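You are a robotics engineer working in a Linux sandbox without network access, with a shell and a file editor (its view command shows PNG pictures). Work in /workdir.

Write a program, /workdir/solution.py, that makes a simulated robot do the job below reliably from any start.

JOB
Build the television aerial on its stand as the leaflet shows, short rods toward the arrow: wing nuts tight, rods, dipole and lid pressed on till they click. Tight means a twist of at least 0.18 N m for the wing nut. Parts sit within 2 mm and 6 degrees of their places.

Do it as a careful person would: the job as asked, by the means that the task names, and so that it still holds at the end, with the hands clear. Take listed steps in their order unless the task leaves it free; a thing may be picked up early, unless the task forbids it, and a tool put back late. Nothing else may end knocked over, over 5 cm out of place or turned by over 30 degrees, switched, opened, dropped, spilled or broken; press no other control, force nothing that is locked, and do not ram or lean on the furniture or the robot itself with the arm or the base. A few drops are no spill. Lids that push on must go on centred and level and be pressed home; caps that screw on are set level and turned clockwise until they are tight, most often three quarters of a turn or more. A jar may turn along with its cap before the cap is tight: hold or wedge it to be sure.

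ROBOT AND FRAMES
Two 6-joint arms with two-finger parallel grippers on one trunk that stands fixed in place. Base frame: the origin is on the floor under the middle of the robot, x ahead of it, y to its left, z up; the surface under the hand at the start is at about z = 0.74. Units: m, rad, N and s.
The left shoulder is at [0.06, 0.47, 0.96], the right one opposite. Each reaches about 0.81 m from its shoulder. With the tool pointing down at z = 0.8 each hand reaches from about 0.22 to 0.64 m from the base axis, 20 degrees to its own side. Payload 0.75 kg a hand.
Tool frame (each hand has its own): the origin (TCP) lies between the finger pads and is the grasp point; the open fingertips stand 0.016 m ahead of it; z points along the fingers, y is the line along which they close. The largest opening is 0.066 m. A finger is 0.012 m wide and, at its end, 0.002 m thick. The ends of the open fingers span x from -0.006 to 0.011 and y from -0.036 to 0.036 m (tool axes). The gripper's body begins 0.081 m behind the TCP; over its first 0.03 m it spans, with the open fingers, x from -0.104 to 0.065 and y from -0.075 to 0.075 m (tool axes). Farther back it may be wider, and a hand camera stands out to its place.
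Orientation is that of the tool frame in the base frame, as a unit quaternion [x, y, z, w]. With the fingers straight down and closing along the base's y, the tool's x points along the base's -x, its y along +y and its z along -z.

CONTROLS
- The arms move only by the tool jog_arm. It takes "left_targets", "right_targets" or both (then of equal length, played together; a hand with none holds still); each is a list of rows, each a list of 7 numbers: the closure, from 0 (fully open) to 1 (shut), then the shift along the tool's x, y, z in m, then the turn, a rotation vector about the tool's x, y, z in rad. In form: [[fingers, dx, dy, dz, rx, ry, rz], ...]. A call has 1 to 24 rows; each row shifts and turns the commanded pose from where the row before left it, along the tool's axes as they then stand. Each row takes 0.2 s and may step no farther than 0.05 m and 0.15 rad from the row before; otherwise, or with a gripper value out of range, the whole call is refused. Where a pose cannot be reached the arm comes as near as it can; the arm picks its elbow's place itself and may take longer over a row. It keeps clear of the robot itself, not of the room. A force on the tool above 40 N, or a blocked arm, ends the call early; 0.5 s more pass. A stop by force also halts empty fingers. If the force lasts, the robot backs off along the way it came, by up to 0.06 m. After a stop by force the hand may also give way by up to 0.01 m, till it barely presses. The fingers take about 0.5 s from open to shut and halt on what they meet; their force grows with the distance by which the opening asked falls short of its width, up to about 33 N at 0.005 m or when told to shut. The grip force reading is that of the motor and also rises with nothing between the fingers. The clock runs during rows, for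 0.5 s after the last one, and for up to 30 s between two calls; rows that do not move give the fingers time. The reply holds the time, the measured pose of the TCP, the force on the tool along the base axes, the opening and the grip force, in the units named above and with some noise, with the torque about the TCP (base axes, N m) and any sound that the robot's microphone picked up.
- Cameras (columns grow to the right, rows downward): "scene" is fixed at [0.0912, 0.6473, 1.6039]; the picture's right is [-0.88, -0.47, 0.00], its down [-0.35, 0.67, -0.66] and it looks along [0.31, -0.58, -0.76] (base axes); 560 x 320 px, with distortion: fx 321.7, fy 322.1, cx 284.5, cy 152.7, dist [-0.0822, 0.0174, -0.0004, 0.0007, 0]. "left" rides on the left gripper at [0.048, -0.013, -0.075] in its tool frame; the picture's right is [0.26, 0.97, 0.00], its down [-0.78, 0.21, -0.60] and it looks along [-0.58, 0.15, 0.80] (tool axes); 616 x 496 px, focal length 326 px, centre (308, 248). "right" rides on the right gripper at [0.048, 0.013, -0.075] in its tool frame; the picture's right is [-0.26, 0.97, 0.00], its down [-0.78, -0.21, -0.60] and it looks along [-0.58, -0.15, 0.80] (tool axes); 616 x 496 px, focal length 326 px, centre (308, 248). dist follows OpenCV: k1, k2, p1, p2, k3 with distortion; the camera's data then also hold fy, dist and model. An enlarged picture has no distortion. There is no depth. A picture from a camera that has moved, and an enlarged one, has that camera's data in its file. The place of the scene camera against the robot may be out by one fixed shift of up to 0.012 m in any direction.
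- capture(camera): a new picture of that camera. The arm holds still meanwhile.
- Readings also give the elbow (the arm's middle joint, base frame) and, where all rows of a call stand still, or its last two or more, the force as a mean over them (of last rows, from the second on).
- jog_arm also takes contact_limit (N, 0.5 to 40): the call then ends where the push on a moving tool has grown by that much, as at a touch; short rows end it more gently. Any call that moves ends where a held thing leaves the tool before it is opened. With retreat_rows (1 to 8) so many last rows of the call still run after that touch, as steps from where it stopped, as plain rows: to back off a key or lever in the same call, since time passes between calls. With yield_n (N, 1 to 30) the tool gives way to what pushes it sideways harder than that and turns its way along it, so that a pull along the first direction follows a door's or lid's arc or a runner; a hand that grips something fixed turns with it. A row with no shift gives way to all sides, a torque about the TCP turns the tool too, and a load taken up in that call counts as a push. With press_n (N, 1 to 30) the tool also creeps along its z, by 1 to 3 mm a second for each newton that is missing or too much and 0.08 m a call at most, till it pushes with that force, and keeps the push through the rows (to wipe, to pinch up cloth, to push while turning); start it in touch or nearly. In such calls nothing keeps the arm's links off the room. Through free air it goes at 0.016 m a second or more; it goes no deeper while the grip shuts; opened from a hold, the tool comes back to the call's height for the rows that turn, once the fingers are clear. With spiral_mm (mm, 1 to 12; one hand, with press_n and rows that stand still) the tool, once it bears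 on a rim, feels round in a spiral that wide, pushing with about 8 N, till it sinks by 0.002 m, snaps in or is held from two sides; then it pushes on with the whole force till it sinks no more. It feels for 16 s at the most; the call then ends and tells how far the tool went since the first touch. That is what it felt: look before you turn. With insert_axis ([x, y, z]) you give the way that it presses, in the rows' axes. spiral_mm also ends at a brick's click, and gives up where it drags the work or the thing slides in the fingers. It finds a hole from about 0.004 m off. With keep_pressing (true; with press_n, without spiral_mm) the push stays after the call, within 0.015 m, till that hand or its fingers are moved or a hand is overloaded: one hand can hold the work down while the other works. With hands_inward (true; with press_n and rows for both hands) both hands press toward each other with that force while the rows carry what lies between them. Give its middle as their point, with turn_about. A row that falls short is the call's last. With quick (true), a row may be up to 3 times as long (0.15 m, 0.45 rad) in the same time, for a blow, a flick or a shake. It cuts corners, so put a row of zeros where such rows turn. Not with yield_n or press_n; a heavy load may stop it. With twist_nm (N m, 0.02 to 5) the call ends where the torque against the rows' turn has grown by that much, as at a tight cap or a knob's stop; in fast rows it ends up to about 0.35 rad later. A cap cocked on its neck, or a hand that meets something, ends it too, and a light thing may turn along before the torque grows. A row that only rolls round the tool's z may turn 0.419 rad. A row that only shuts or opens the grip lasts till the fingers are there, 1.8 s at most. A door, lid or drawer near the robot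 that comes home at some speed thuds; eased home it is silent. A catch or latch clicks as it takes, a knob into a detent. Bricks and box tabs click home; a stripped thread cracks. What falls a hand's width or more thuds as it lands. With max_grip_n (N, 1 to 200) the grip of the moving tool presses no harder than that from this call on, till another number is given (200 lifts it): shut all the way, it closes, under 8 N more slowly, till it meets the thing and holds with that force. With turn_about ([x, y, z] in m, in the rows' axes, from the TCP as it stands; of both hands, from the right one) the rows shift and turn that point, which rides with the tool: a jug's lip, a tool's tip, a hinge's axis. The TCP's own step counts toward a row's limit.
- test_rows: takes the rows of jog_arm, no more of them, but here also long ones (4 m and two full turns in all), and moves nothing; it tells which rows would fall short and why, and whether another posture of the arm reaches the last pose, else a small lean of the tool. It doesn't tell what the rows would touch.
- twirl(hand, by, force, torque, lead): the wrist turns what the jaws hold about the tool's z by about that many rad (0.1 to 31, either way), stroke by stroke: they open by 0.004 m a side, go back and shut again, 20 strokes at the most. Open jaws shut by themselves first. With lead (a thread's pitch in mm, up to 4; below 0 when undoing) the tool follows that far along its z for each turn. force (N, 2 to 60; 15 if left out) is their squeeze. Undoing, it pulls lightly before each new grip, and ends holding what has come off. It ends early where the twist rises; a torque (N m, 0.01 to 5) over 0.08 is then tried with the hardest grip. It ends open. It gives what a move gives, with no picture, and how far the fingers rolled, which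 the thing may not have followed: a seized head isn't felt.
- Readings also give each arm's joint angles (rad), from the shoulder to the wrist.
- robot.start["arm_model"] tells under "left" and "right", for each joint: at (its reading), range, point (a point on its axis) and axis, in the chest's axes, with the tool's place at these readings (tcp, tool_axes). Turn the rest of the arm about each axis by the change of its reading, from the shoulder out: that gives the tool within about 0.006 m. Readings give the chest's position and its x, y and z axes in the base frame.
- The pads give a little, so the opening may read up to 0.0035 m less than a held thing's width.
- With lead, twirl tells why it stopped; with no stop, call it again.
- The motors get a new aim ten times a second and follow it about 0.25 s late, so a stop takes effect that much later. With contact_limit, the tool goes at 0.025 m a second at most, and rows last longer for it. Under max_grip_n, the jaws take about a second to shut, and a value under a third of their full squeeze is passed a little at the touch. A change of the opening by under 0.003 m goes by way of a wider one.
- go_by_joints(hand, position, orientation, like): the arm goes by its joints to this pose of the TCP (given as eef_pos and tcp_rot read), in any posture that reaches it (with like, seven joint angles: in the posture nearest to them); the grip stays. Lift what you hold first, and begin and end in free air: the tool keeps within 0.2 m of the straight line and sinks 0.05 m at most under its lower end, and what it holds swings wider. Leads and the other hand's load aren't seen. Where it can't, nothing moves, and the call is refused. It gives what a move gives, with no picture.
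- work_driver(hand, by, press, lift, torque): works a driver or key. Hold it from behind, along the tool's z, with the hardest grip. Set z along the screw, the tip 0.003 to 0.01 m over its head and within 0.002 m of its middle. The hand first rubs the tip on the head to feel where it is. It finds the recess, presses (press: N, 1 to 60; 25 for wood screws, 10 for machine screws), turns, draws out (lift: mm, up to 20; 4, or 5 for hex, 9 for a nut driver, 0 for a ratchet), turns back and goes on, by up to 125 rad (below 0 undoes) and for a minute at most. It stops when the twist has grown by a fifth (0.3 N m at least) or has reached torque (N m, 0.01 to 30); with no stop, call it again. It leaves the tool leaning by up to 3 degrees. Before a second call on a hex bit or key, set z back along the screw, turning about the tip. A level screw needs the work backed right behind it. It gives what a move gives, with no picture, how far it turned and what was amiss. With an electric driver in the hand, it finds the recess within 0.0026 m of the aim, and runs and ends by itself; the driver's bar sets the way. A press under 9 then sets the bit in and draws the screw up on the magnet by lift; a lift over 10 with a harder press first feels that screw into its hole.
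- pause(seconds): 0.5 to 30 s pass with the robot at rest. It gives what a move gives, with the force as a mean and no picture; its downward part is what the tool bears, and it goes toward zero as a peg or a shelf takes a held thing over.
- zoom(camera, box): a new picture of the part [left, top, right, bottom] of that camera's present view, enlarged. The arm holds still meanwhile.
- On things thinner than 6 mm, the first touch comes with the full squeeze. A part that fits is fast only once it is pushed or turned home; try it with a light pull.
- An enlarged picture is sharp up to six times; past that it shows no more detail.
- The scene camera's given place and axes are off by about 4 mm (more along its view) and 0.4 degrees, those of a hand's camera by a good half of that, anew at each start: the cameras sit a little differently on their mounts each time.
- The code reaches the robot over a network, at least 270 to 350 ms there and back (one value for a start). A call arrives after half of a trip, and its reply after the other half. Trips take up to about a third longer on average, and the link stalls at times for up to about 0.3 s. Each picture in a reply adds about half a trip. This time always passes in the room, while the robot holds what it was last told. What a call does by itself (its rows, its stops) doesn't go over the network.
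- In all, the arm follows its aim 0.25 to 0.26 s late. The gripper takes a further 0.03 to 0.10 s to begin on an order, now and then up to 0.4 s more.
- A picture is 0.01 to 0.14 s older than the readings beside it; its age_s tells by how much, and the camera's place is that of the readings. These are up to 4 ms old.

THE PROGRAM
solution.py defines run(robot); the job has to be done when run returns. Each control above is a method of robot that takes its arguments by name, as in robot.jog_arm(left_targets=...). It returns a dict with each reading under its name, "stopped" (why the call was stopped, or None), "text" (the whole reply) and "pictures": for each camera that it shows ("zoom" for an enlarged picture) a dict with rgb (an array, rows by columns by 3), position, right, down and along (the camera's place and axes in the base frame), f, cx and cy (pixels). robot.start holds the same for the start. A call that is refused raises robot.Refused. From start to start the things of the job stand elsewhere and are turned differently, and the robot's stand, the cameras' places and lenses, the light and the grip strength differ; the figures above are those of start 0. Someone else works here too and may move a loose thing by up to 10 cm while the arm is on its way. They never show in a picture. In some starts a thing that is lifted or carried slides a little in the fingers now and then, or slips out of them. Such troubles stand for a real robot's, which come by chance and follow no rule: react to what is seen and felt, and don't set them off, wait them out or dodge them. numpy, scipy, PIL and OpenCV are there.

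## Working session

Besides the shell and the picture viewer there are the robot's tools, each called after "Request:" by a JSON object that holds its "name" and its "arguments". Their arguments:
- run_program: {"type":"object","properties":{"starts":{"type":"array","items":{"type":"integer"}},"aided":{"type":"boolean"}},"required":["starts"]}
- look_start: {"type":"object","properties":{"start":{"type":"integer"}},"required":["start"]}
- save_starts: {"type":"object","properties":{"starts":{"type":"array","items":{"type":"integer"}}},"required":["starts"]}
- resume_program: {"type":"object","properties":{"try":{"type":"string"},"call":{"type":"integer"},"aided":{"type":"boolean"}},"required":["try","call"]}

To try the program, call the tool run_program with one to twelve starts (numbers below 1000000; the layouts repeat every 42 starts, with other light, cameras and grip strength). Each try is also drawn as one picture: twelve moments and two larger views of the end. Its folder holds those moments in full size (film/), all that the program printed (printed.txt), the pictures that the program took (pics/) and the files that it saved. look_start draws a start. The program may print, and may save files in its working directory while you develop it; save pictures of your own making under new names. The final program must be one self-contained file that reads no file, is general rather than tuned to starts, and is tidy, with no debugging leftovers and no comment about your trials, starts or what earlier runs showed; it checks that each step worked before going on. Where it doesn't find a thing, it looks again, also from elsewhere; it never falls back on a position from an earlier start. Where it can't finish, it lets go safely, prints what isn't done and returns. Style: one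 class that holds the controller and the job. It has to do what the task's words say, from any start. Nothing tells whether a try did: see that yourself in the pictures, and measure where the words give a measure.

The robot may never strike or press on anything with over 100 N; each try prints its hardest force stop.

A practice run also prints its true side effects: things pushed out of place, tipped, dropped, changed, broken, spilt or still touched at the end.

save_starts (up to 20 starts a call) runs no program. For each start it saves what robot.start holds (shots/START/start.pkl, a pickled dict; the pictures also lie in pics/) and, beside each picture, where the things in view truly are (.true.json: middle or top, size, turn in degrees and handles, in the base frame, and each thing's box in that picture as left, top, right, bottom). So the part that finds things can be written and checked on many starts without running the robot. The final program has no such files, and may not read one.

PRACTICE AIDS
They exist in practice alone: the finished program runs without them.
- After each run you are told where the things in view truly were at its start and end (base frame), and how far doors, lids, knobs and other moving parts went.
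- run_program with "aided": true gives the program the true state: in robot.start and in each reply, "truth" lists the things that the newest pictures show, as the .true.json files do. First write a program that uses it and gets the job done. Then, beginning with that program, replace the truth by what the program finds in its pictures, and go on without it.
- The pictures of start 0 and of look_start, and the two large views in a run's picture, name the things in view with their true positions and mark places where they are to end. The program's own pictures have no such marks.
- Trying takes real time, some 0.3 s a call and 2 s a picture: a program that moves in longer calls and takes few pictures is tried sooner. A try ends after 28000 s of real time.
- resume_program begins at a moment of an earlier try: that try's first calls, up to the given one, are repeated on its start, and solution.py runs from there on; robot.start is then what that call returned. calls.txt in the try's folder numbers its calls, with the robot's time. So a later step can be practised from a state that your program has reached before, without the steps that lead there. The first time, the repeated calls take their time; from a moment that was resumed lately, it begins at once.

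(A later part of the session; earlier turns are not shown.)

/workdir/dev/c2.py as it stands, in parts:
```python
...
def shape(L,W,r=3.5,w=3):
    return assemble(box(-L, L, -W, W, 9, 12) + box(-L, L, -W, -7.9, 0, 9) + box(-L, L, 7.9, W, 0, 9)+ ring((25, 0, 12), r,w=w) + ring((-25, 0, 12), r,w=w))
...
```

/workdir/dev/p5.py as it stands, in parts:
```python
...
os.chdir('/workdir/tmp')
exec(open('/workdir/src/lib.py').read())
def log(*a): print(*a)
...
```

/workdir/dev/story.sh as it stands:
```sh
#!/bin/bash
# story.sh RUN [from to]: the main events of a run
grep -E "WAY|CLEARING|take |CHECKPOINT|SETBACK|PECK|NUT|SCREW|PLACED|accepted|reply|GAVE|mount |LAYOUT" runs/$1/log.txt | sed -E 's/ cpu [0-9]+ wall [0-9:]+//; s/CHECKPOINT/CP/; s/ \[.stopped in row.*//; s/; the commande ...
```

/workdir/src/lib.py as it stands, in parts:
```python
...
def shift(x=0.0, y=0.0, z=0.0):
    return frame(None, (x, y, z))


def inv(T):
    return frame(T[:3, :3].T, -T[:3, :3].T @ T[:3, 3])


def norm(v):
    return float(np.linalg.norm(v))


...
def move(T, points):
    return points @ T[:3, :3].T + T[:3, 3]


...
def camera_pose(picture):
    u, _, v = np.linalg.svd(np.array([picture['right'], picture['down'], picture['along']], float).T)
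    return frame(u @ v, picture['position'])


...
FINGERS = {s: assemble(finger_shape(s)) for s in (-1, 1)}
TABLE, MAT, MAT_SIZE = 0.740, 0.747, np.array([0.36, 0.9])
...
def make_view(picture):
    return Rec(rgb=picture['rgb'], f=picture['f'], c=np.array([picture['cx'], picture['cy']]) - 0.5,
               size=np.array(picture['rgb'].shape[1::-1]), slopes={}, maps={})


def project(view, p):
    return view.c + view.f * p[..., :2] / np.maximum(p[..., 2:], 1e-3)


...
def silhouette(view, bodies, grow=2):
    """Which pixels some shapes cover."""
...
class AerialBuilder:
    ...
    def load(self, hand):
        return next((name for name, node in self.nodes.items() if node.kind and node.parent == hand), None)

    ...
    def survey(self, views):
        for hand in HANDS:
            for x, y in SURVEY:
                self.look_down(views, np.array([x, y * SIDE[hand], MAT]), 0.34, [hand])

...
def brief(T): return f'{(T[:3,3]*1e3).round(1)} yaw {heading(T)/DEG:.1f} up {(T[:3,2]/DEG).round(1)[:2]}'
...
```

View /workdir/tmp/a.png

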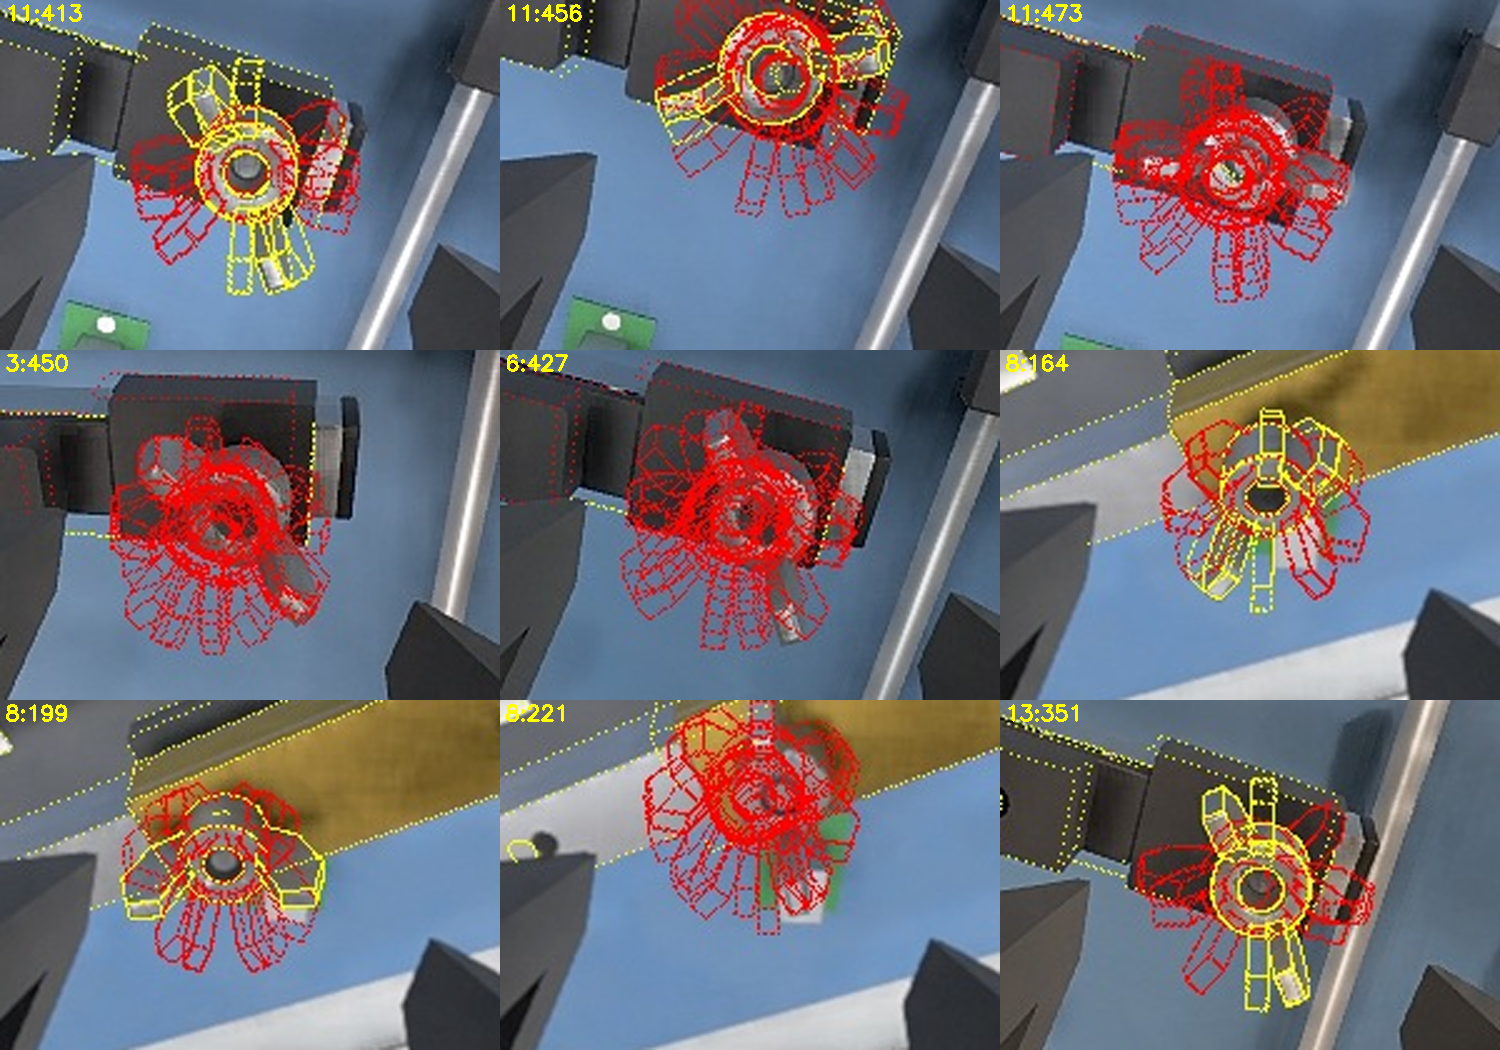

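```bash
cd /workdir; f() { awk -v a=$2 -v b=$3 '{n=substr($1,2)+0; if(n>=a && n<=b) print}' runs/035_start$1/log.txt | grep -E "stroke|tighten|NUT|back off" | sed -E 's/ M \[[^]]*\]//; s/ lag.*//' | cut -c1-150; }; f 11 413 473; echo; f 8 164 221 | grep -v "back off"
```

```text
[413] NUT nut 3 6.4 False
[420] stroke 0 twist 0.04 off [-1.  -1.1  0.8  1.4  0.1  0. ] F [-7.2, 1.0, -0.6] w 0.0169 0.9
[421]    back off [ 0.1  0.2  0.7 -1.6 -0.9 -0. ] F [-1.0, 0.6, -0.5] w 0.0421 0.0
[422] stroke 1 twist 0.05 off [-1.1 -0.6  0.2  1.5  0.   0. ] F [-6.9, 0.2, 0.5] w 0.0176 0.9
[423]    back off [ 0.6 -0.3 -0.2 -1.7 -0.7 -0. ] F [-0.3, -0.5, -0.9] w 0.0424 0.1
[424] stroke 2 twist 0.10 off [-1.4 -0.4  0.   1.6 -0.1  0. ] F [-3.5, -0.5, 0.9] w 0.017 1.4
[425]    back off [ 1.  -1.6 -0.1 -1.4 -0.8 -0. ] F [-0.5, 0.2, -0.5] w 0.0418 0.1
[426] stroke 3 twist 0.01 off [-0.3 -1.3  0.2  1.9 -0.2  0. ] F [-3.7, 0.6, -0.1] w 0.0171 1.1
[427]    back off [-0.7  0.3  0.6 -2.1 -1.  -0. ] F [0.4, -1.1, 0.1] w 0.0424 0.0
[428] stroke 4 twist 0.07 off [-0.6 -1.1  0.2  1.9 -0.3  0. ] F [-3.8, -0.3, -0.1] w 0.0174 0.5
[429]    back off [-1.4 -0.1  0.1 -2.2 -1.  -0. ] F [-0.5, 0.3, 0.1] w 0.0422 0.1
[430] stroke 5 twist 0.06 off [-1.2 -0.6  0.2  1.9 -0.1  0. ] F [-4.2, -0.7, 0.5] w 0.0173 1.5
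[431]    back off [-0.4 -0.5 -0.3 -2.  -1.1 -0. ] F [-1.0, 0.0, -0.3] w 0.0426 0.0
[432] stroke 6 twist 0.07 off [-1.8 -0.2  0.2  1.8 -0.2  0. ] F [-4.7, 0.0, 0.0] w 0.0172 1.7
[433]    back off [ 0.  -0.3 -0.2 -2.2 -1.  -0. ] F [-1.7, 0.4, 0.1] w 0.0425 0.1
[434] stroke 7 twist 0.00 off [-0.4 -0.6  0.3  1.9 -0.3  0. ] F [-4.8, 0.2, -0.9] w 0.0171 0.0
[435]    back off [ 0.  -0.9 -0.1 -2.  -1.  -0. ] F [0.2, 0.6, -1.2] w 0.0423 0.0
[436] stroke 8 twist 0.03 off [-0.9 -0.1 -0.8  1.9 -0.4  0. ] F [-3.8, 0.6, 1.2] w 0.0168 1.2
[437]    back off [-0.2 -0.1 -0.3 -2.3 -1.1 -0. ] F [-1.2, -0.3, -1.1] w 0.042 0.1
[438] stroke 9 twist 0.07 off [-1.5 -0.3 -1.9  2.2 -0.4  0. ] F [-6.4, 0.1, -1.6] w 0.0173 1.0
[439]    back off [-0.4 -1.4 -0.5 -2.1 -1.  -0. ] F [0.8, 0.5, 0.2] w 0.0425 0.0
[440] stroke 10 twist 0.03 off [-0.5 -1.6  0.6  2.2 -0.3  0. ] F [-4.6, 0.4, -1.4] w 0.0172 0.7
[441]    back off [-0.1  0.2 -0.1 -2.3 -1.1 -0. ] F [-2.4, 0.8, 0.3] w 0.042 0.1
[442] stroke 11 twist 0.08 off [-1.  -0.8 -0.7  2.2 -0.5  0. ] F [-4.5, -1.0, 1.3] w 0.0172 1.3
[443]    back off [-1.4  0.3  0.6 -2.4 -1.  -0. ] F [-2.8, 0.1, -0.7] w 0.0424 0.0
[444] stroke 12 twist 0.06 off [-1.8  0.2 -2.1  2.  -0.2  0. ] F [-2.7, 0.0, 0.0] w 0.0174 3.2
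[445] tighten twist 0.03 at 1.86 off [-2.4  1.5 -2.3  1.9 -0.4  0. ] F [-0.6, -1.2, -0.4] w 0.0138 0.1
[446] tighten twist 0.06 at 1.98 off [-2.   2.2 -2.3  1.7 -0.6  0. ] F [1.5, -0.5, 1.0] w 0.0138 0.1
[447] tighten twist 0.06 at 2.08 off [-2.   1.2 -2.4  2.  -0.9  0. ] F [-1.8, 0.6, -0.1] w 0.0139 0.4
[448]    back off [-0.6  0.1 -0.6 -2.5 -0.5 -0. ] F [1.0, -0.6, -0.6] w 0.0419 0.0
[449] stroke 13 twist 0.05 off [-5.  -2.  -0.9  2.4 -0.6  0. ] F [-6.4, -1.2, 1.9] w 0.0179 3.3
[450]    back off [-6.2 -3.8 -1.4 -1.8 -1.4 -0. ] F [1.5, 5.6, 0.4] w 0.0412 0.0
[451] stroke 14 twist 0.04 off [-9.7  0.1 -1.8  1.8 -0.9  0. ] F [-6.2, 0.1, 0.6] w 0.0176 1.8
[456] NUT nut 3 -2.1 False
[463] stroke 0 twist 0.28 off [-2.8  0.3  0.   1.4 -0.4  0. ] F [-0.7, -1.3, 8.4] w 0.0176 3.5
[464]    back off [ 0.1 -0.6  0.5 -1.6 -0.6 -0. ] F [2.0, -0.4, 0.7] w 0.0418 0.1
[465] stroke 1 twist -0.02 off [-0.5 -0.5 -0.6 -1.3  0.4 -0. ] F [0.4, -0.6, -0.4] w 0.0153 0.1
[466] tighten twist 0.12 at -1.07 off [ 0.2 -0.2 -0.6 -1.2  0.7 -0. ] F [-1.7, 0.5, 0.7] w 0.0139 2.2
[467] tighten twist 0.30 at -0.98 off [ 0.8 -0.8 -0.7 -0.9  0.9 -0. ] F [1.1, -0.8, 4.1] w 0.0158 9.8
[468] tighten twist 0.85 at -0.91 off [ 1.  -1.4 -0.4 -0.7  1.  -0. ] F [-1.0, -1.9, 5.0] w 0.0172 15.0
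[473] NUT nut 3 None True

[164] NUT nut 3 4.6 False
[174] stroke 0 twist 0.07 off [ 1.4 -0.2  1.5  0.9  0.3  0. ] F [-0.3, 1.1, 0.3] w 0.0174 1.2
[176] stroke 1 twist 0.07 off [ 4.6 -1.3  1.5  1.1  0.2  0. ] F [4.4, -2.0, 2.2] w 0.0184 5.6
[178] stroke 2 twist 0.06 off [ 4.  -0.   0.4  1.   0.4  0. ] F [0.5, 1.2, 5.8] w 0.0175 2.7
[180] stroke 3 twist 0.02 off [ 1.7 -1.2  1.3  1.3  0.   0. ] F [-1.9, 3.0, -1.3] w 0.0183 2.6
[182] stroke 4 twist 0.07 off [ 1.4  1.7 -0.7  0.7  0.1  0. ] F [4.0, -4.4, 4.1] w 0.0175 2.6
[184] stroke 5 twist 0.04 off [ 1.6  1.3 -1.7  0.8 -0.   0. ] F [0.8, -1.7, 3.0] w 0.0177 3.1
[186] stroke 6 twist 0.01 off [ 1.4 -1.6  1.2  1.  -0.   0. ] F [2.8, -3.0, 3.6] w 0.0178 2.3
[188] stroke 7 twist 0.09 off [ 2.9 -0.1  2.7  0.6  0.3  0. ] F [3.8, -1.2, 7.1] w 0.0177 2.3
[190] stroke 8 twist 0.01 off [ 0.8  1.5 -0.9  0.7  0.   0. ] F [4.4, -3.7, 5.2] w 0.017 1.4
[192] stroke 9 twist 0.05 off [ 4.2 -4.1  2.4  1.9  0.4  0. ] F [-1.8, 3.8, 3.4] w 0.0169 1.2
[194] stroke 10 twist 0.01 off [ 7.8 -3.3  1.   1.6  0.5  0. ] F [4.6, -4.5, 2.8] w 0.0176 2.4
[199] NUT nut 3 1.5 False
[206] stroke 0 twist 0.02 off [ 0.9  2.   0.2  1.5 -0.3  0. ] F [5.3, -3.2, 3.0] w 0.0173 0.9
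[208] stroke 1 twist -0.01 off [ 3.3 -3.6  1.2  2.8 -0.2  0. ] F [2.9, -0.4, 3.0] w 0.0167 0.1
[210] stroke 2 twist 0.01 off [ 1.9  1.7 -0.7  1.9 -0.1  0. ] F [6.2, -5.0, 1.7] w 0.0169 1.2
[212] stroke 3 twist 0.03 off [ 3.4 -2.4  1.5  2.9  0.   0. ] F [1.6, 0.3, 0.5] w 0.017 0.0
[214] stroke 4 twist 0.05 off [-3.5  3.8 -1.6  1.6 -0.2  0. ] F [4.3, -7.7, 4.1] w 0.0175 2.4
[216] stroke 5 twist 0.08 off [-20.2   1.3   1.2   2.4  -1.7   0. ] F [-9.0, 2.0, 1.8] w 0.0175 0.1
[221] NUT nut 3 None False
```

```bash
cd /workdir; cat src/b_prim.py; grep -hE "NUT" runs/035*/log.txt | awk '{printf "%s/%s ", $5, $6} END {print ""}'; grep -h "tighten" runs/035*/log.txt | awk '{printf "%s ", $4} END {print ""}'
```

```text
# ---------------------------------------------------------------- shapes (drawn in mm, kept in m)
AXES = {'z': np.eye(3), 'y': np.eye(3)[:, [0, 2, 1]], 'x': np.eye(3)[:, [1, 2, 0]]}


def edge(a, b, n1, n2, r=0.0, w=1.0, vague=0.12):
    """An edge from a to b between faces with these normals: its rounding, its weight and how vaguely pictures show it."""
    return np.concatenate([np.multiply(a, 1e-3), np.multiply(b, 1e-3), n1, n2, [r * 1e-3, w, vague * 1e-3]])


def prism(poly, lo, hi, axis='z', r=0.0, w=1.0):
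    """A convex outline drawn out along an axis, with its edges rounded by r."""
    M, P = AXES[axis], np.array(poly, float)
    D = np.roll(P, -1, 0) - P
    N = np.c_[D[:, 1], -D[:, 0]] / np.linalg.norm(D, axis=1)[:, None]
    N *= np.sign(N[0] @ (P[0] - P.mean(0)))
    B = np.roll(N, 1, 0)
    Q = P - r * (N + B) / (1 + (N * B).sum(1))[:, None]
    at, ez, edges = (lambda p, z: M @ [p[0], p[1], z]), M[:, 2], []
    for i in range(len(P)):
        j, n = (i + 1) % len(P), at(N[i], 0)
        edges += [edge(at(Q[i], lo + r), at(Q[j], lo + r), n, -ez, r, w), edge(at(Q[i], hi - r), at(Q[j], hi - r), n, ez, r, w),
                  edge(at(Q[i], lo + r), at(Q[i], hi - r), n, at(B[i], 0), r, w)]
    planes = [np.append(at(n, 0), n @ p * 1e-3) for n, p in zip(N, P)] + [np.append(ez, hi * 1e-3), np.append(-ez, -lo * 1e-3)]
    corners = np.array([at(p, z) for p in P for z in (lo, hi)]) * 1e-3
    return [Rec(edges=edges if w else [], planes=np.array(planes), corners=corners, slack=0.45e-3 * r + 1e-4)]


def box(x0, x1, y0, y1, z0, z1, r=0.0, w=1.0):
    return prism([(x0, y0), (x1, y0), (x1, y1), (x0, y1)], z0, z1, 'z', r, w)


def loft(low, high, w=1.0):
    """The solid between two level rectangles, each given as x0, x1, y0, y1, z."""
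    A, B = [np.array([[x0, y0, z], [x1, y0, z], [x1, y1, z], [x0, y1, z]], float) for x0, x1, y0, y1, z in (low, high)]
    middle = (A.mean(0) + B.mean(0)) / 2
    outward = lambda n, p: unit(n) * np.sign(n @ (p - middle))
    N = [outward(np.cross(A[(i + 1) % 4] - A[i], B[i] - A[i]), A[i]) for i in range(4)]
    ez, edges = outward(np.array([0, 0, 1.0]), B[0]), []
    for i in range(4):
        j = (i + 1) % 4
        edges += [edge(A[i], A[j], N[i], -ez, 0, w), edge(B[i], B[j], N[i], ez, 0, w), edge(A[i], B[i], N[i], N[i - 1], 0, w)]
    planes = [np.append(n, n @ p * 1e-3) for n, p in zip(N + [ez, -ez], list(A) + [B[0], A[0]])]
    return [Rec(edges=edges if w else [], planes=np.array(planes), corners=np.vstack([A, B]) * 1e-3, slack=1e-4)]


def spokes(axis, n):
    u = unit(np.cross(axis, [0.8, 0.6, 0] if abs(axis[2]) > 0.5 else [0, 0, 1]))
    a = np.arange(n + 1) * 2 * np.pi / n
    return np.outer(np.cos(a), u) + np.outer(np.sin(a), np.cross(axis, u))


def ring(centre, radius, axis=(0, 0, 1), w=1.0, rim=False):
    """A circle on a face, or (rim) the end of a cylinder."""
    axis = np.array(axis, float)
    S = spokes(axis, 16)
    edges = [edge(centre + 1.013 * radius * a, centre + 1.013 * radius * b, axis, unit(a + b) if rim else axis, 0, w) for a, b in zip(S, S[1:])]
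    return [Rec(edges=edges, planes=None)]


def tube(a, b, radius, w=1.0, ends=(1, 1), vague=0.12):
    a, b = np.array(a, float), np.array(b, float)
    d, zero = unit(b - a), np.zeros(3)
    S = spokes(d, 8)[:8]
    planes = [np.append(s, (s @ a + radius) * 1e-3) for s in S] + [np.append(d, d @ b * 1e-3), np.append(-d, -d @ a * 1e-3)]
    out = [Rec(edges=[edge(p, q, zero, zero, radius, w, vague) for p, q in ((a, b), (b, a))], planes=np.array(planes),
               corners=np.vstack([a + radius * S, b + radius * S]) * 1e-3, slack=0.1e-3 * radius + 1e-4)]
    for p, n, weight in ((a, -d, ends[0]), (b, d, ends[1])):
        if weight:
            out += ring(p, radius, n, w * weight, True)
    return out


def outline(points, normal=(0, 0, 1), w=1.0):
    return [Rec(edges=[edge(a, b, normal, normal, 0, w) for a, b in zip(points, points[1:] + points[:1])], planes=None)]


def seam(e, planes):
    """Whether a sharp edge is only where two solids meet flush."""
    inside = lambda way: ((planes @ np.append((e[:3] + e[3:6]) / 2 + 0.5e-3 * way, -1)).max(1) < 0).any()
    pairs = ((e[6:9], e[9:12]), (e[9:12], e[6:9]))
    return not e[12] and abs(e[6:9] @ e[9:12]) < 0.1 and any(inside(a - b) and not inside(a + b) for a, b in pairs)


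def assemble(pieces):
    solids = [p for p in pieces if p.planes is not None]
    planes = np.zeros((len(solids), max([len(p.planes) for p in solids] + [1]), 4))
    planes[..., 3] = 1.0
    for row, p in zip(planes, solids):
        row[:len(p.planes)] = p.planes - [0, 0, 0, p.slack]
    edges = np.array([e for p in pieces for e in p.edges if not seam(e, planes)]).reshape(-1, 15)
    return Rec(edges=edges, planes=planes, solids=solids, corners=np.vstack([p.corners for p in solids]))


5.7/False 0.3/True 6.6/False 1.0/True 6.4/False -2.1/False None/True 5.0/False -1.6/True 7.3/False 0.3/True 6.6/False 2.9/True 2.6/True 1.8/True 5.7/False 0.2/False 0.6/True 5.9/False -1.1/True 7.3/False 2.9/False -0.2/True 4.6/False -0.5/True 6.5/False 0.5/True 7.3/False 1.6/True 5.6/False -0.0/True 4.6/False -0.9/True None/False 6.6/False -0.6/True 6.3/False 4.0/False 2.2/False -0.4/True 6.8/False 0.2/True 6.3/False 1.1/False 0.3/True 7.2/False 0.6/True None/False 4.6/False 1.5/False None/False None/False None/False 
0.06 0.20 0.66 0.25 0.59 0.03 0.06 0.06 0.12 0.30 0.85 0.15 0.59 0.57 0.34 0.57 0.20 0.58 0.13 0.59 0.01 0.08 0.33 0.65 0.10 0.45 0.10 0.24 0.71 0.07 0.46 0.27 0.56 0.47 0.43 0.20 0.61 0.01 0.03 0.01 -0.03 0.00 0.12 0.42 0.05 0.27 0.48 0.04 0.04 0.29 0.62 0.17 0.44 0.39 0.44 
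```

```bash
cd /workdir; grep -B12 "SETBACK" runs/035_start4/log.txt | grep -v "spot\|fit" | head -14 | cut -c1-260; sed -n 38,41p runs/035_start4/trace.txt | cut -c1-260; echo;  bash dev/story.sh 035_start16 535 956; echo; bash dev/story.sh 035_start4 523 746
```

```text
[32] travel left 10 spare 0 [30. 30.]
[34] travel left 14 spare 0 [30. 30.]
[36] travel left 9 spare 0 [30. 30.]
[38] travel left 22 spare 0 [30. 30.]
[39] travel right 23 spare 0 [30. 30.]
[40]    reply jog_arm stopped in row 21 (right hand): the force on the tool passed its limit at 40 N (the readings are from after the stop); the commanded pose is now the measured one ['stopped in row 21 (right hand): the force on the tool passed its limit at 
[40] SETBACK RuntimeError('the hand was stopped on its way') 
--
[737] push F [-2.6, -1.6, 18.2] M [0.62, 0.0, 0.64] w 0.0362 33.1 lag [  2. -31. -19. -37.  16.  28.] tool [504.2 198.  873. ]
[738] push F [3.6, -3.7, 15.1] M [0.51, -0.28, 0.51] w 0.0362 33.4 lag [  2. -36. -23. -37.  17.  25.] tool [504.  198.2 873.2]
[739] push F [7.6, -4.2, 19.3] M [0.36, -0.35, 0.51] w 0.0362 33.0 lag [  2. -41. -26. -43.  15.  28.] tool [504.  198.3 873.2]
[740] push F [5.2, -3.6, 21.3] M [0.48, -0.32, 0.44] w 0.0362 33.2 lag [  3. -45. -32. -42.  15.  25.] tool [504.  198.3 873.3]
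[741] push F [8.2, -5.6, 22.7] M [0.48, -0.09, 0.44] w 0.0362 32.6 lag [  3. -49. -35. -45.  14.  24.] tool [503.9 198.4 873.3]
[741] PECK dipole [-1.2  1.2] [ 0.5  0.6  4.5 -0.3  1.1 -1.1] False -5.3
38 capture {'camera': 'left'} None None None None None None
39 jog_arm {'left_targets': 23, 'quick': True} 136.4 [0.3834, 0.5064, 1.1216] [-0.119, -0.157, 0.0, 1.545, 0.012, 1.662, -0.014] [4.7, 1.3, 3.2] [-0.04, 0.09, 0.0] 0.066
40 jog_arm {'right_targets': 24, 'quick': True} 141.5 [0.4606, -0.6615, 0.9479] [-0.436, 0.555, 0.0, 1.168, -0.021, 1.731, -0.244] [-1.6, 1.3, -1.7] [0.01, -0.15, -0.01] 0.066
41 jog_arm {'right_targets': 24, 'quick': True} 152.6 [0.6154, -0.1575, 0.8535] [0.583, 0.787, 0.0, 1.159, -0.365, 0.675, -2.244] [-3.4, -1.6, 1.7] [-0.07, 0.13, -0.03] 0.066

[535] CP done nut 3 t 1178.5
[535] WAY dipole right 12.8 staged (0, 0)
[540] take dipole right change [ 0.6 -0.3  0.2  0.1 -0.2  0.1] opening 0.059 lean 0
[555] WAY dipole left 5.6 direct (0, 0)
[559] take dipole left change [ 0.2  2.4 -1.2  0.4 -0.1  0.5] opening 0.059 lean 40
[566] mount dipole left cost 2.6 ['boom']
[572] CP hover dipole t 1302.2
[581]    reply jog_arm None ['heard: snap']
[589] PECK dipole [0. 0.] [-0.9  0.1  4.   0.   0.4  0.3] False None
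[591]    reply jog_arm None ['heard: pop']
[602]    reply jog_arm None ['heard: snap']
[610] PECK dipole [0. 0.] [ 0.   0.5  3.   0.7 -0.7 -0.8] False 2.8
[612]    reply jog_arm None ['heard: pop']
[626]    reply jog_arm None ['heard: snap']
[635] PECK dipole [ 0.  -1.2] [-0.6 -0.9  4.8  0.3 -0.6 -0.4] False 2.8
[637]    reply jog_arm None ['heard: pop']
[653]    reply jog_arm None ['heard: snap']
[659] PECK dipole [0.  1.2] [-1.4 -0.   4.8 -0.7  2.1  0.5] False 3.0
[661]    reply jog_arm None ['heard: pop']
[672]    reply jog_arm None ['heard: snap']
[680] PECK dipole [-1.2  0. ] [-0.6  0.1  4.7  0.8 -0.5 -0.7] False 3.1
[682]    reply jog_arm None ['heard: pop']
[694]    reply jog_arm None ['heard: snap']
[702] PECK dipole [1.2 0. ] [-0.6 -0.5  5.   0.4  0.2  0.5] False 3.0
[704]    reply jog_arm None ['heard: pop']
[715]    reply jog_arm None ['heard: snap']
[723] PECK dipole [-1.2 -1.2] [-0.9 -0.7  4.9  0.8 -0.6 -0.5] False 2.9
[725]    reply jog_arm None ['heard: pop']
[744] PECK dipole [1.2 1.2] [ 0.3  1.8 13.5 -1.5  0.3  0.7] False -5.3
[746]    reply jog_arm None ['heard: pop']
[756]    reply jog_arm None ['heard: snap']
[762] PECK dipole [ 1.2 -1.2] [-1.2 -2.1  5.4  1.7 -0.6  0.1] False 2.7
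[764]    reply jog_arm None ['heard: pop']
[782] PECK dipole [-1.2  1.2] [-1.7  1.9 13.4 -1.8  0.3  0.2] False -5.3
[787] SETBACK RuntimeError('the dipole does not go on') 
[799] WAY dipole left 4.4 direct (0, 0)
[802] take dipole left change [ 0.5  1.2 -0.3 -0.3  0.1  0.3] opening 0.059 lean 32
[809] mount dipole left cost 2.8 ['boom']
[815] CP hover dipole t 1881.5
[821] PECK dipole [0. 0.] [-0.1 -0.9 15.   0.  -0.1  0.3] False None
[840] PECK dipole [0. 0.] [ 4.2  2.8  9.5  1.2 -2.1  0.1] False 5.5
[859] PECK dipole [ 0.  -1.2] [ -0.6  -1.7   7.  -12.7  -0.7   0. ] False 10.8
[879] PECK dipole [0.  1.2] [ 1.   9.2  8.3  1.8 -1.2  1.1] False 5.6
[897] PECK dipole [-1.2  0. ] [ 2.9  3.6  6.6  0.4 -0.6  0.9] False 7.6
[915] PECK dipole [1.2 0. ] [ 2.5  2.4  6.9 -0.2  0.1  0.6] False 4.9
[935] PECK dipole [-1.2 -1.2] [ -1.2   7.8 -10.8   1.9  -0.5  -0.2] False 22.0
[939] CP set dipole t 2142.2
[941] PLACED dipole False [0. 0. 0. 0. 0. 0.] False
[942] SETBACK RuntimeError('the dipole has not stayed on its seat') 
[948] SETBACK RuntimeError('the hand was stopped on its way') 

[523] CP done nut 3 t 1098.4
[523] WAY dipole left 5.3 direct (0, 0)
[527] take dipole left change [-0.   0.3  0.2 -0.4  0.  -0.4] opening 0.059 lean 41
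[534] mount dipole left cost 2.4 ['boom']
[541] CP hover dipole t 1147.6
[550]    reply jog_arm None ['heard: snap']
[555] PECK dipole [0. 0.] [-2.   0.3  4.9  0.3  1.4 -0.2] False None
[557]    reply jog_arm None ['heard: pop']
[565]    reply jog_arm None ['heard: snap']
[573] PECK dipole [0. 0.] [-1.4  0.8  3.4 -0.3  0.8 -0.9] False -7.2
[575]    reply jog_arm None ['heard: pop']
[589]    reply jog_arm None ['heard: snap']
[594] PECK dipole [ 0.  -1.2] [-1.1  1.   4.3  1.3  0.5 -0.4] False -5.4
[596]    reply jog_arm None ['heard: pop']
[607]    reply jog_arm None ['heard: snap']
[616] PECK dipole [0.  1.2] [-0.6 -0.1  4.5 -0.3  0.1  0. ] False -5.7
[618]    reply jog_arm None ['heard: pop']
[626]    reply jog_arm None ['heard: snap']
[635] PECK dipole [-1.2  0. ] [-1.  -0.8  4.7 -0.6  0.3 -0.1] False -5.6
[637]    reply jog_arm None ['heard: pop']
[650]    reply jog_arm None ['heard: snap']
[657] PECK dipole [1.2 0. ] [-0.3  0.1  4.8 -0.3  0.6 -1. ] False -5.3
[659]    reply jog_arm None ['heard: pop']
[674]    reply jog_arm None ['heard: snap']
[677] PECK dipole [-1.2 -1.2] [-0.   0.1  4.8  0.8  0.6 -0.3] False -5.0
[679]    reply jog_arm None ['heard: pop']
[691]    reply jog_arm None ['heard: snap']
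[699] PECK dipole [1.2 1.2] [ 0.5  0.8  4.8 -0.3  0.8 -0.8] False -5.0
[701]    reply jog_arm None ['heard: pop']
[720] PECK dipole [ 1.2 -1.2] [ 2.  -2.8 13.1  0.8  0.8 -0.1] False -12.9
[733]    reply jog_arm None ['heard: snap']
[741] PECK dipole [-1.2  1.2] [ 0.5  0.6  4.5 -0.3  1.1 -1.1] False -5.3
[743]    reply jog_arm None ['heard: pop']
[746] SETBACK RuntimeError('the dipole does not go on') 
```

```bash
cd /workdir; ls runs/035_start4/film | head -20; ls runs/035_start4/pics | sed -n 30,60p | tr '\n' ' '; sed -n 40,46p runs/035_start4/calls.txt | cut -c1-200; awk '{n=substr($1,2)+0; if(n>=24 && n<=42) print}' runs/035_start4/log.txt | grep -v "fit\|travel" | cut -c1-150 | tail -32
```

```text
00_0s.png
01_162s.png
02_337s.png
03_605s.png
04_834s.png
05_984s.png
06_1263s.png
07_1467s.png
08_1692s.png
09_1873s.png
10_1995s.png
11_2202s.png
038_right.png 043_left.json 043_left.png 046_left.json 046_left.png 049_left.json 049_left.png 051_left.json 051_left.png 058_right.json 058_right.png 060_right.json 060_right.png 069_right.json 069_right.png 080_left.json 080_left.png 082_left.json 082_left.png 093_left.json 093_left.png 1015_scene.json 1015_scene.png 1019_left.json 1019_left.png 1025_left.json 1025_left.png 102_left.json 102_left.png 1032_left.json 1032_left.png 40 141.5 s jog_arm
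41 152.6 s jog_arm
42 154.4 s jog_arm
43 154.8 s capture
44 157.1 s jog_arm
45 157.4 s capture
46 159.2 s jog_arm
[29]   spot [419. 243.] view 1 1.73 []
[29]   spot [416. 325.] view 4 1.65 ['bracket -0.46 t0']
[29]   spot [418. 311.] view 3 1.6 []
[29]   spot [441. 535.] view 4 1.57 ['reflector 1.29 t1', 'reflector 0.67 t179']
[29] accepted reflector 3 1.29 [439.  531.9 742.3] yaw -89.4 up [1.2 2.8] 3 low 742
[29]   spot [ 419. -735.] view 9 1.17 ['bracket -0.06 t93']
[29]   spot [289. -30.] view 7 1.15 ['bracket -0.59 t92']
[29]   spot [ 566. -737.] view 10 1.06 []
[29]   spot [ 519. -737.] view 10 1.03 []
[29]   spot [ 687. -737.] view 11 1.03 ['bracket -0.03 t88']
[29]   spot [ 604. -736.] view 10 1.03 []
[29]   spot [310. 225.] view 2 1.25 []
[29]   spot [339. 183.] view 2 1.12 ['boom 0.87 t1', 'boom 0.19 t1', 'boom 0.35 t1', 'boom 0.41 t1', 'boom -0.10 t1', 'boom 0.11 t1', 'boom 0.15 t1']
[29] accepted boom 0.87 [345.   72.7 748. ] yaw -90.4 up [ 5.4 -0.3] 3 low 746
[29]   spot [476. 275.] view 1 1.8 ['nut 1.44 t1']
[29] accepted nut 1 1.44 [474.2 278.7 748. ] yaw 172.5 up [-0.2 -0.5] 4 low 748
[29]   spot [441.  88.] view 0 1.76 ['nut 1.40 t4', 'nut 0.19 t170']
[29] accepted nut 2 1.4 [441.8  89.  746.5] yaw 35.9 up [-0.6 -1.4] 4 low 746
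[29]   spot [646. 241.] view 1 1.72 ['nut 1.39 t2']
[29] accepted nut 3 1.39 [649.9 245.5 748.3] yaw 37.2 up [-1.4 -0.4] 4 low 748
[34]   spot [417. 314.] view 12 1.6 []
[34]   spot [414. 239.] view 12 1.37 []
[34]   spot [414. 314.] view 13 1.32 []
[38]   spot [416. 314.] view 14 1.71 []
[38]   spot [417. 314.] view 15 1.7 []
[38]   spot [380. 176.] view 15 0.86 []
[40]    reply jog_arm stopped in row 21 (right hand): the force on the tool passed its limit at 40 N (the readings are from after the stop); the comma
[40] SETBACK RuntimeError('the hand was stopped on its way') 
[40] LAYOUT ['bracket'] 
[40] CHECKPOINT survey t 141.5 cpu 59 wall 01:45:07
[40] WAY boom left 2.4 direct (0, 0)
[40] CLEARING lid right (0, 0)
```

View /workdir/runs/035_start13/film.png

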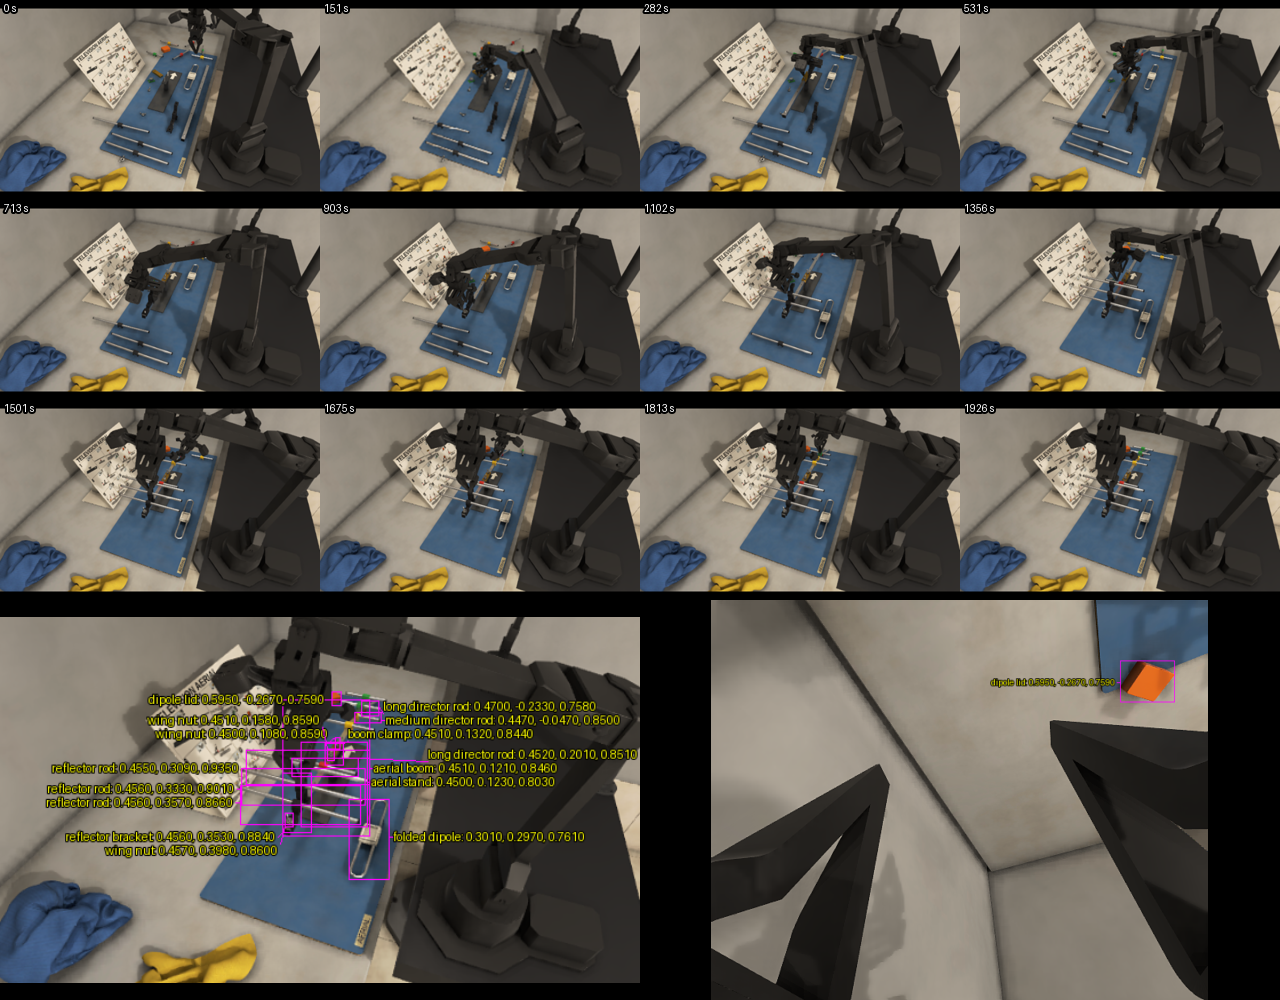

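```bash
cd /workdir; rm tmp/a.png; cat > dev/w1.py <<'EOF'
import sys, os, glob
exec(open('/workdir/src/lib.py').read())
ims=[]
for r in ('2','4','16','11','8','3'):
    d=f'/workdir/runs/035_start{r}'
    st=pickle.load(open(sorted(glob.glob(d+'/state/*survey.pkl'))[0],'rb')); M=st['nodes']['mat'].T
    print(r,brief(M))
    g=np.stack(np.meshgrid(np.arange(-0.45,0.62,0.005),np.arange(-1.0,1.0,0.005),[TABLE-MAT],indexing='ij'),-1)[:,:,0]
    grid=move(M,g); out=np.zeros((*grid.shape[:2],3),np.float32); n=np.zeros(grid.shape[:2],np.float32)
    for f in sorted(glob.glob(d+'/pics/0[0-2]*_*.json')):
        if 'scene' in f: continue
        j=json.load(open(f)); rgb=cv2.imread(f[:-4]+'png'); j['rgb']=rgb
        v=make_view(j); C=camera_pose(j); v.fingers=[(FINGERS[s], inv(st['nodes'][('left' if 'left' in f else 'right')+' camera'].T)@shift(y=s*0.033)) for s in (-1,1)]
        p=move(inv(C),grid); uv=project(v,p).astype(np.float32); free=(~silhouette(v,v.fingers,8)).astype(np.float32)
        w=cv2.remap(free,uv,None,cv2.INTER_NEAREST)*(p[...,2]>0.05)/np.linalg.norm(p,axis=2)**8
        out+=cv2.remap(rgb,uv,None,cv2.INTER_LINEAR)*w[...,None]; n+=w
    im=cv2.resize((out/(n[...,None]+1e-9)).astype(np.uint8)[::-1,::-1],None,fx=2,fy=2)
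    for y in (-0.8,-0.6,0.6,0.8): c=int((1.0-y)/0.0025); im[::6,c]=(0,0,255)
    for x in (0.2,0.4): c=int((0.62-x)/0.0025); im[c,::6]=(0,0,255)
    cv2.putText(im,r,(5,20),0,0.7,(0,255,255),2); ims.append(im)
cv2.imwrite('/workdir/tmp/a.png',np.vstack([np.hstack(ims[i:i+2]) for i in (0,2,4)]))
EOF
cd tmp; python ../dev/w1.py
```

```text
2 [426.  116.4 747. ] yaw 0.3 up [-0. -0.]
4 [486.9  59.6 747. ] yaw -0.3 up [-0. -0.]
16 [470.7 -87.  747.1] yaw -0.4 up [0. 0.]
11 [418.5 115.5 747.1] yaw -0.1 up [ 0. -0.]
8 [476.8  71.9 747.1] yaw 0.7 up [-0. -0.]
3 [426.3  12.3 747. ] yaw -0.2 up [ 0. -0.]
```

View /workdir/tmp/a.png

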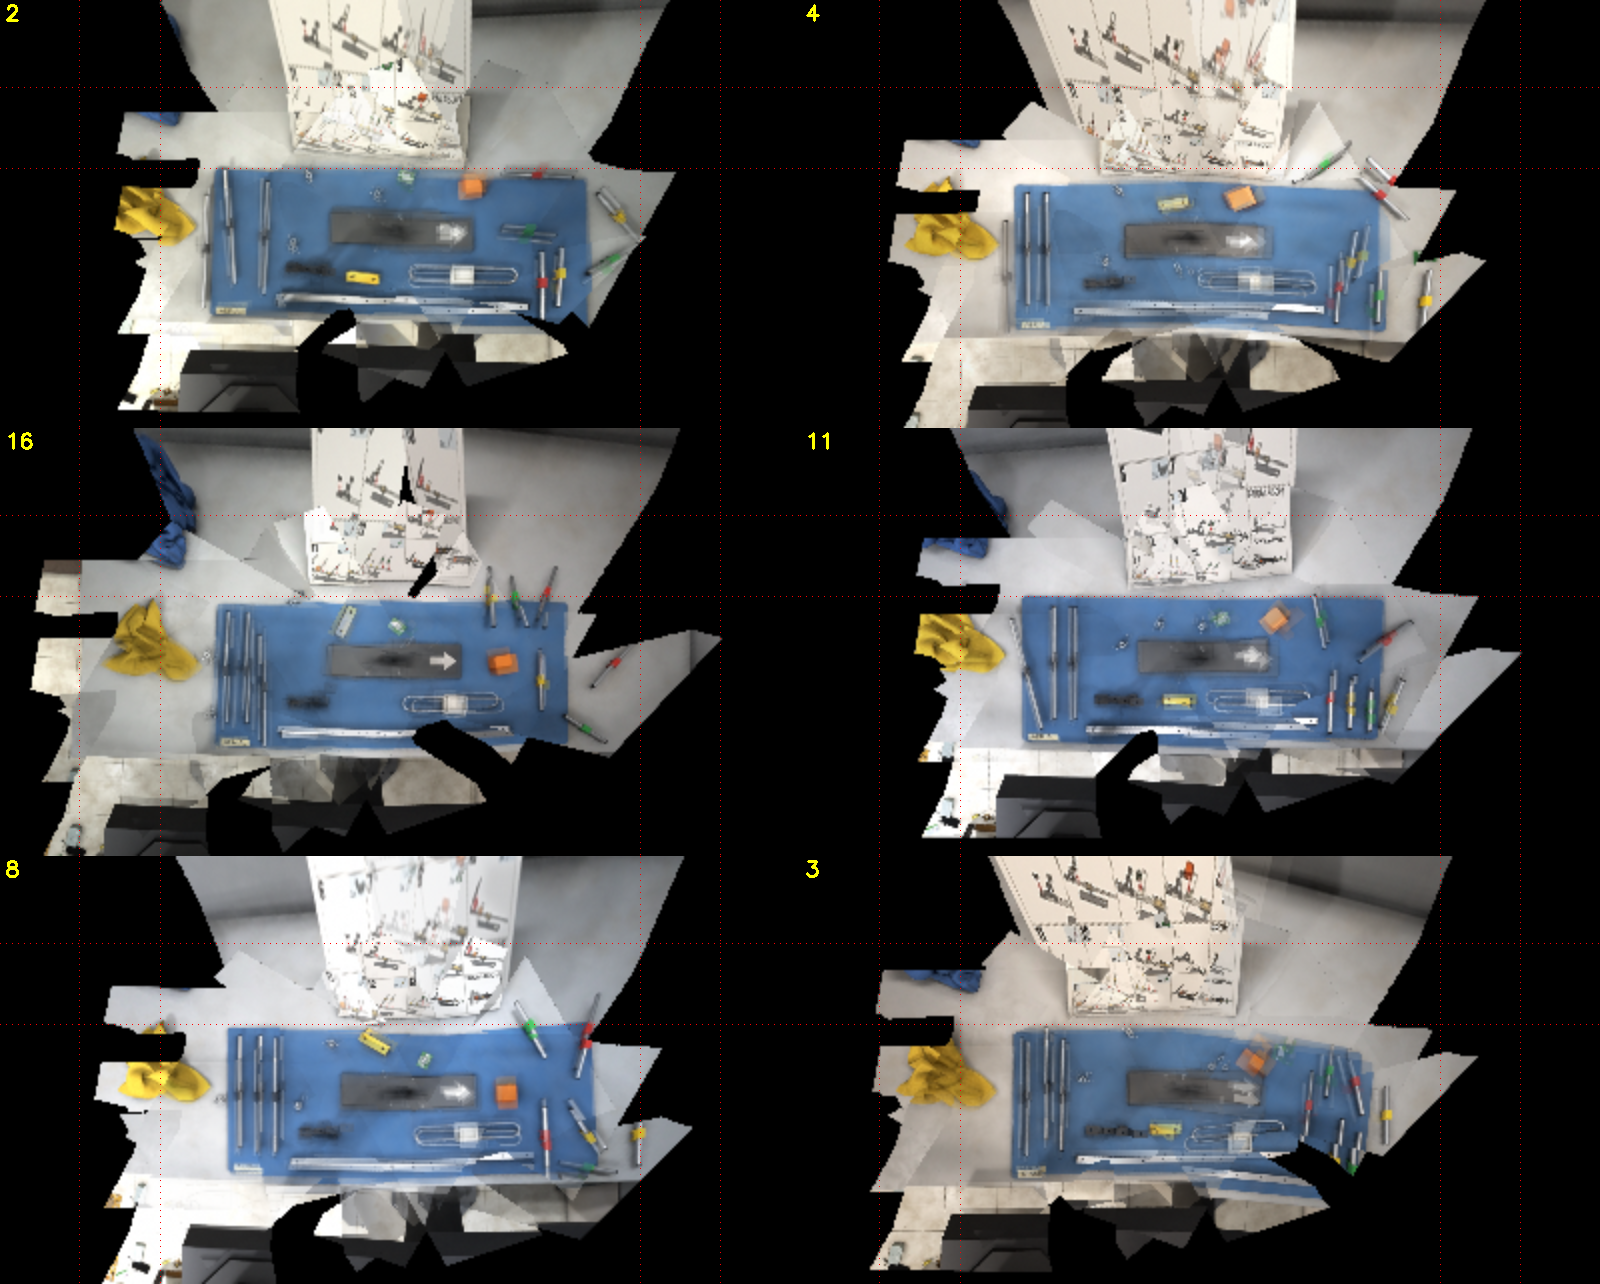

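```bash
cd /workdir; rm tmp/a.png; sed -e "s#pics/0\[0-2\]\*_\*.json#pics/0[0-4]?_right.json#; s/np.arange(-1.0,1.0,0.005)/np.arange(-1.0,-0.2,0.005)/; s/for y in (-0.8,-0.6,0.6,0.8): c=int((1.0-y)/for y in (-0.8,-0.6): c=int((-0.2-y)/; s/np.vstack(\[np.hstack(ims\[i:i+2\]) for i in (0,2,4)\])/np.vstack([np.hstack(ims[i:i+3]) for i in (0,3)])/" dev/w1.py > dev/w2.py; cd tmp; python ../dev/w2.py >/dev/null
```

```text
(no output)
```

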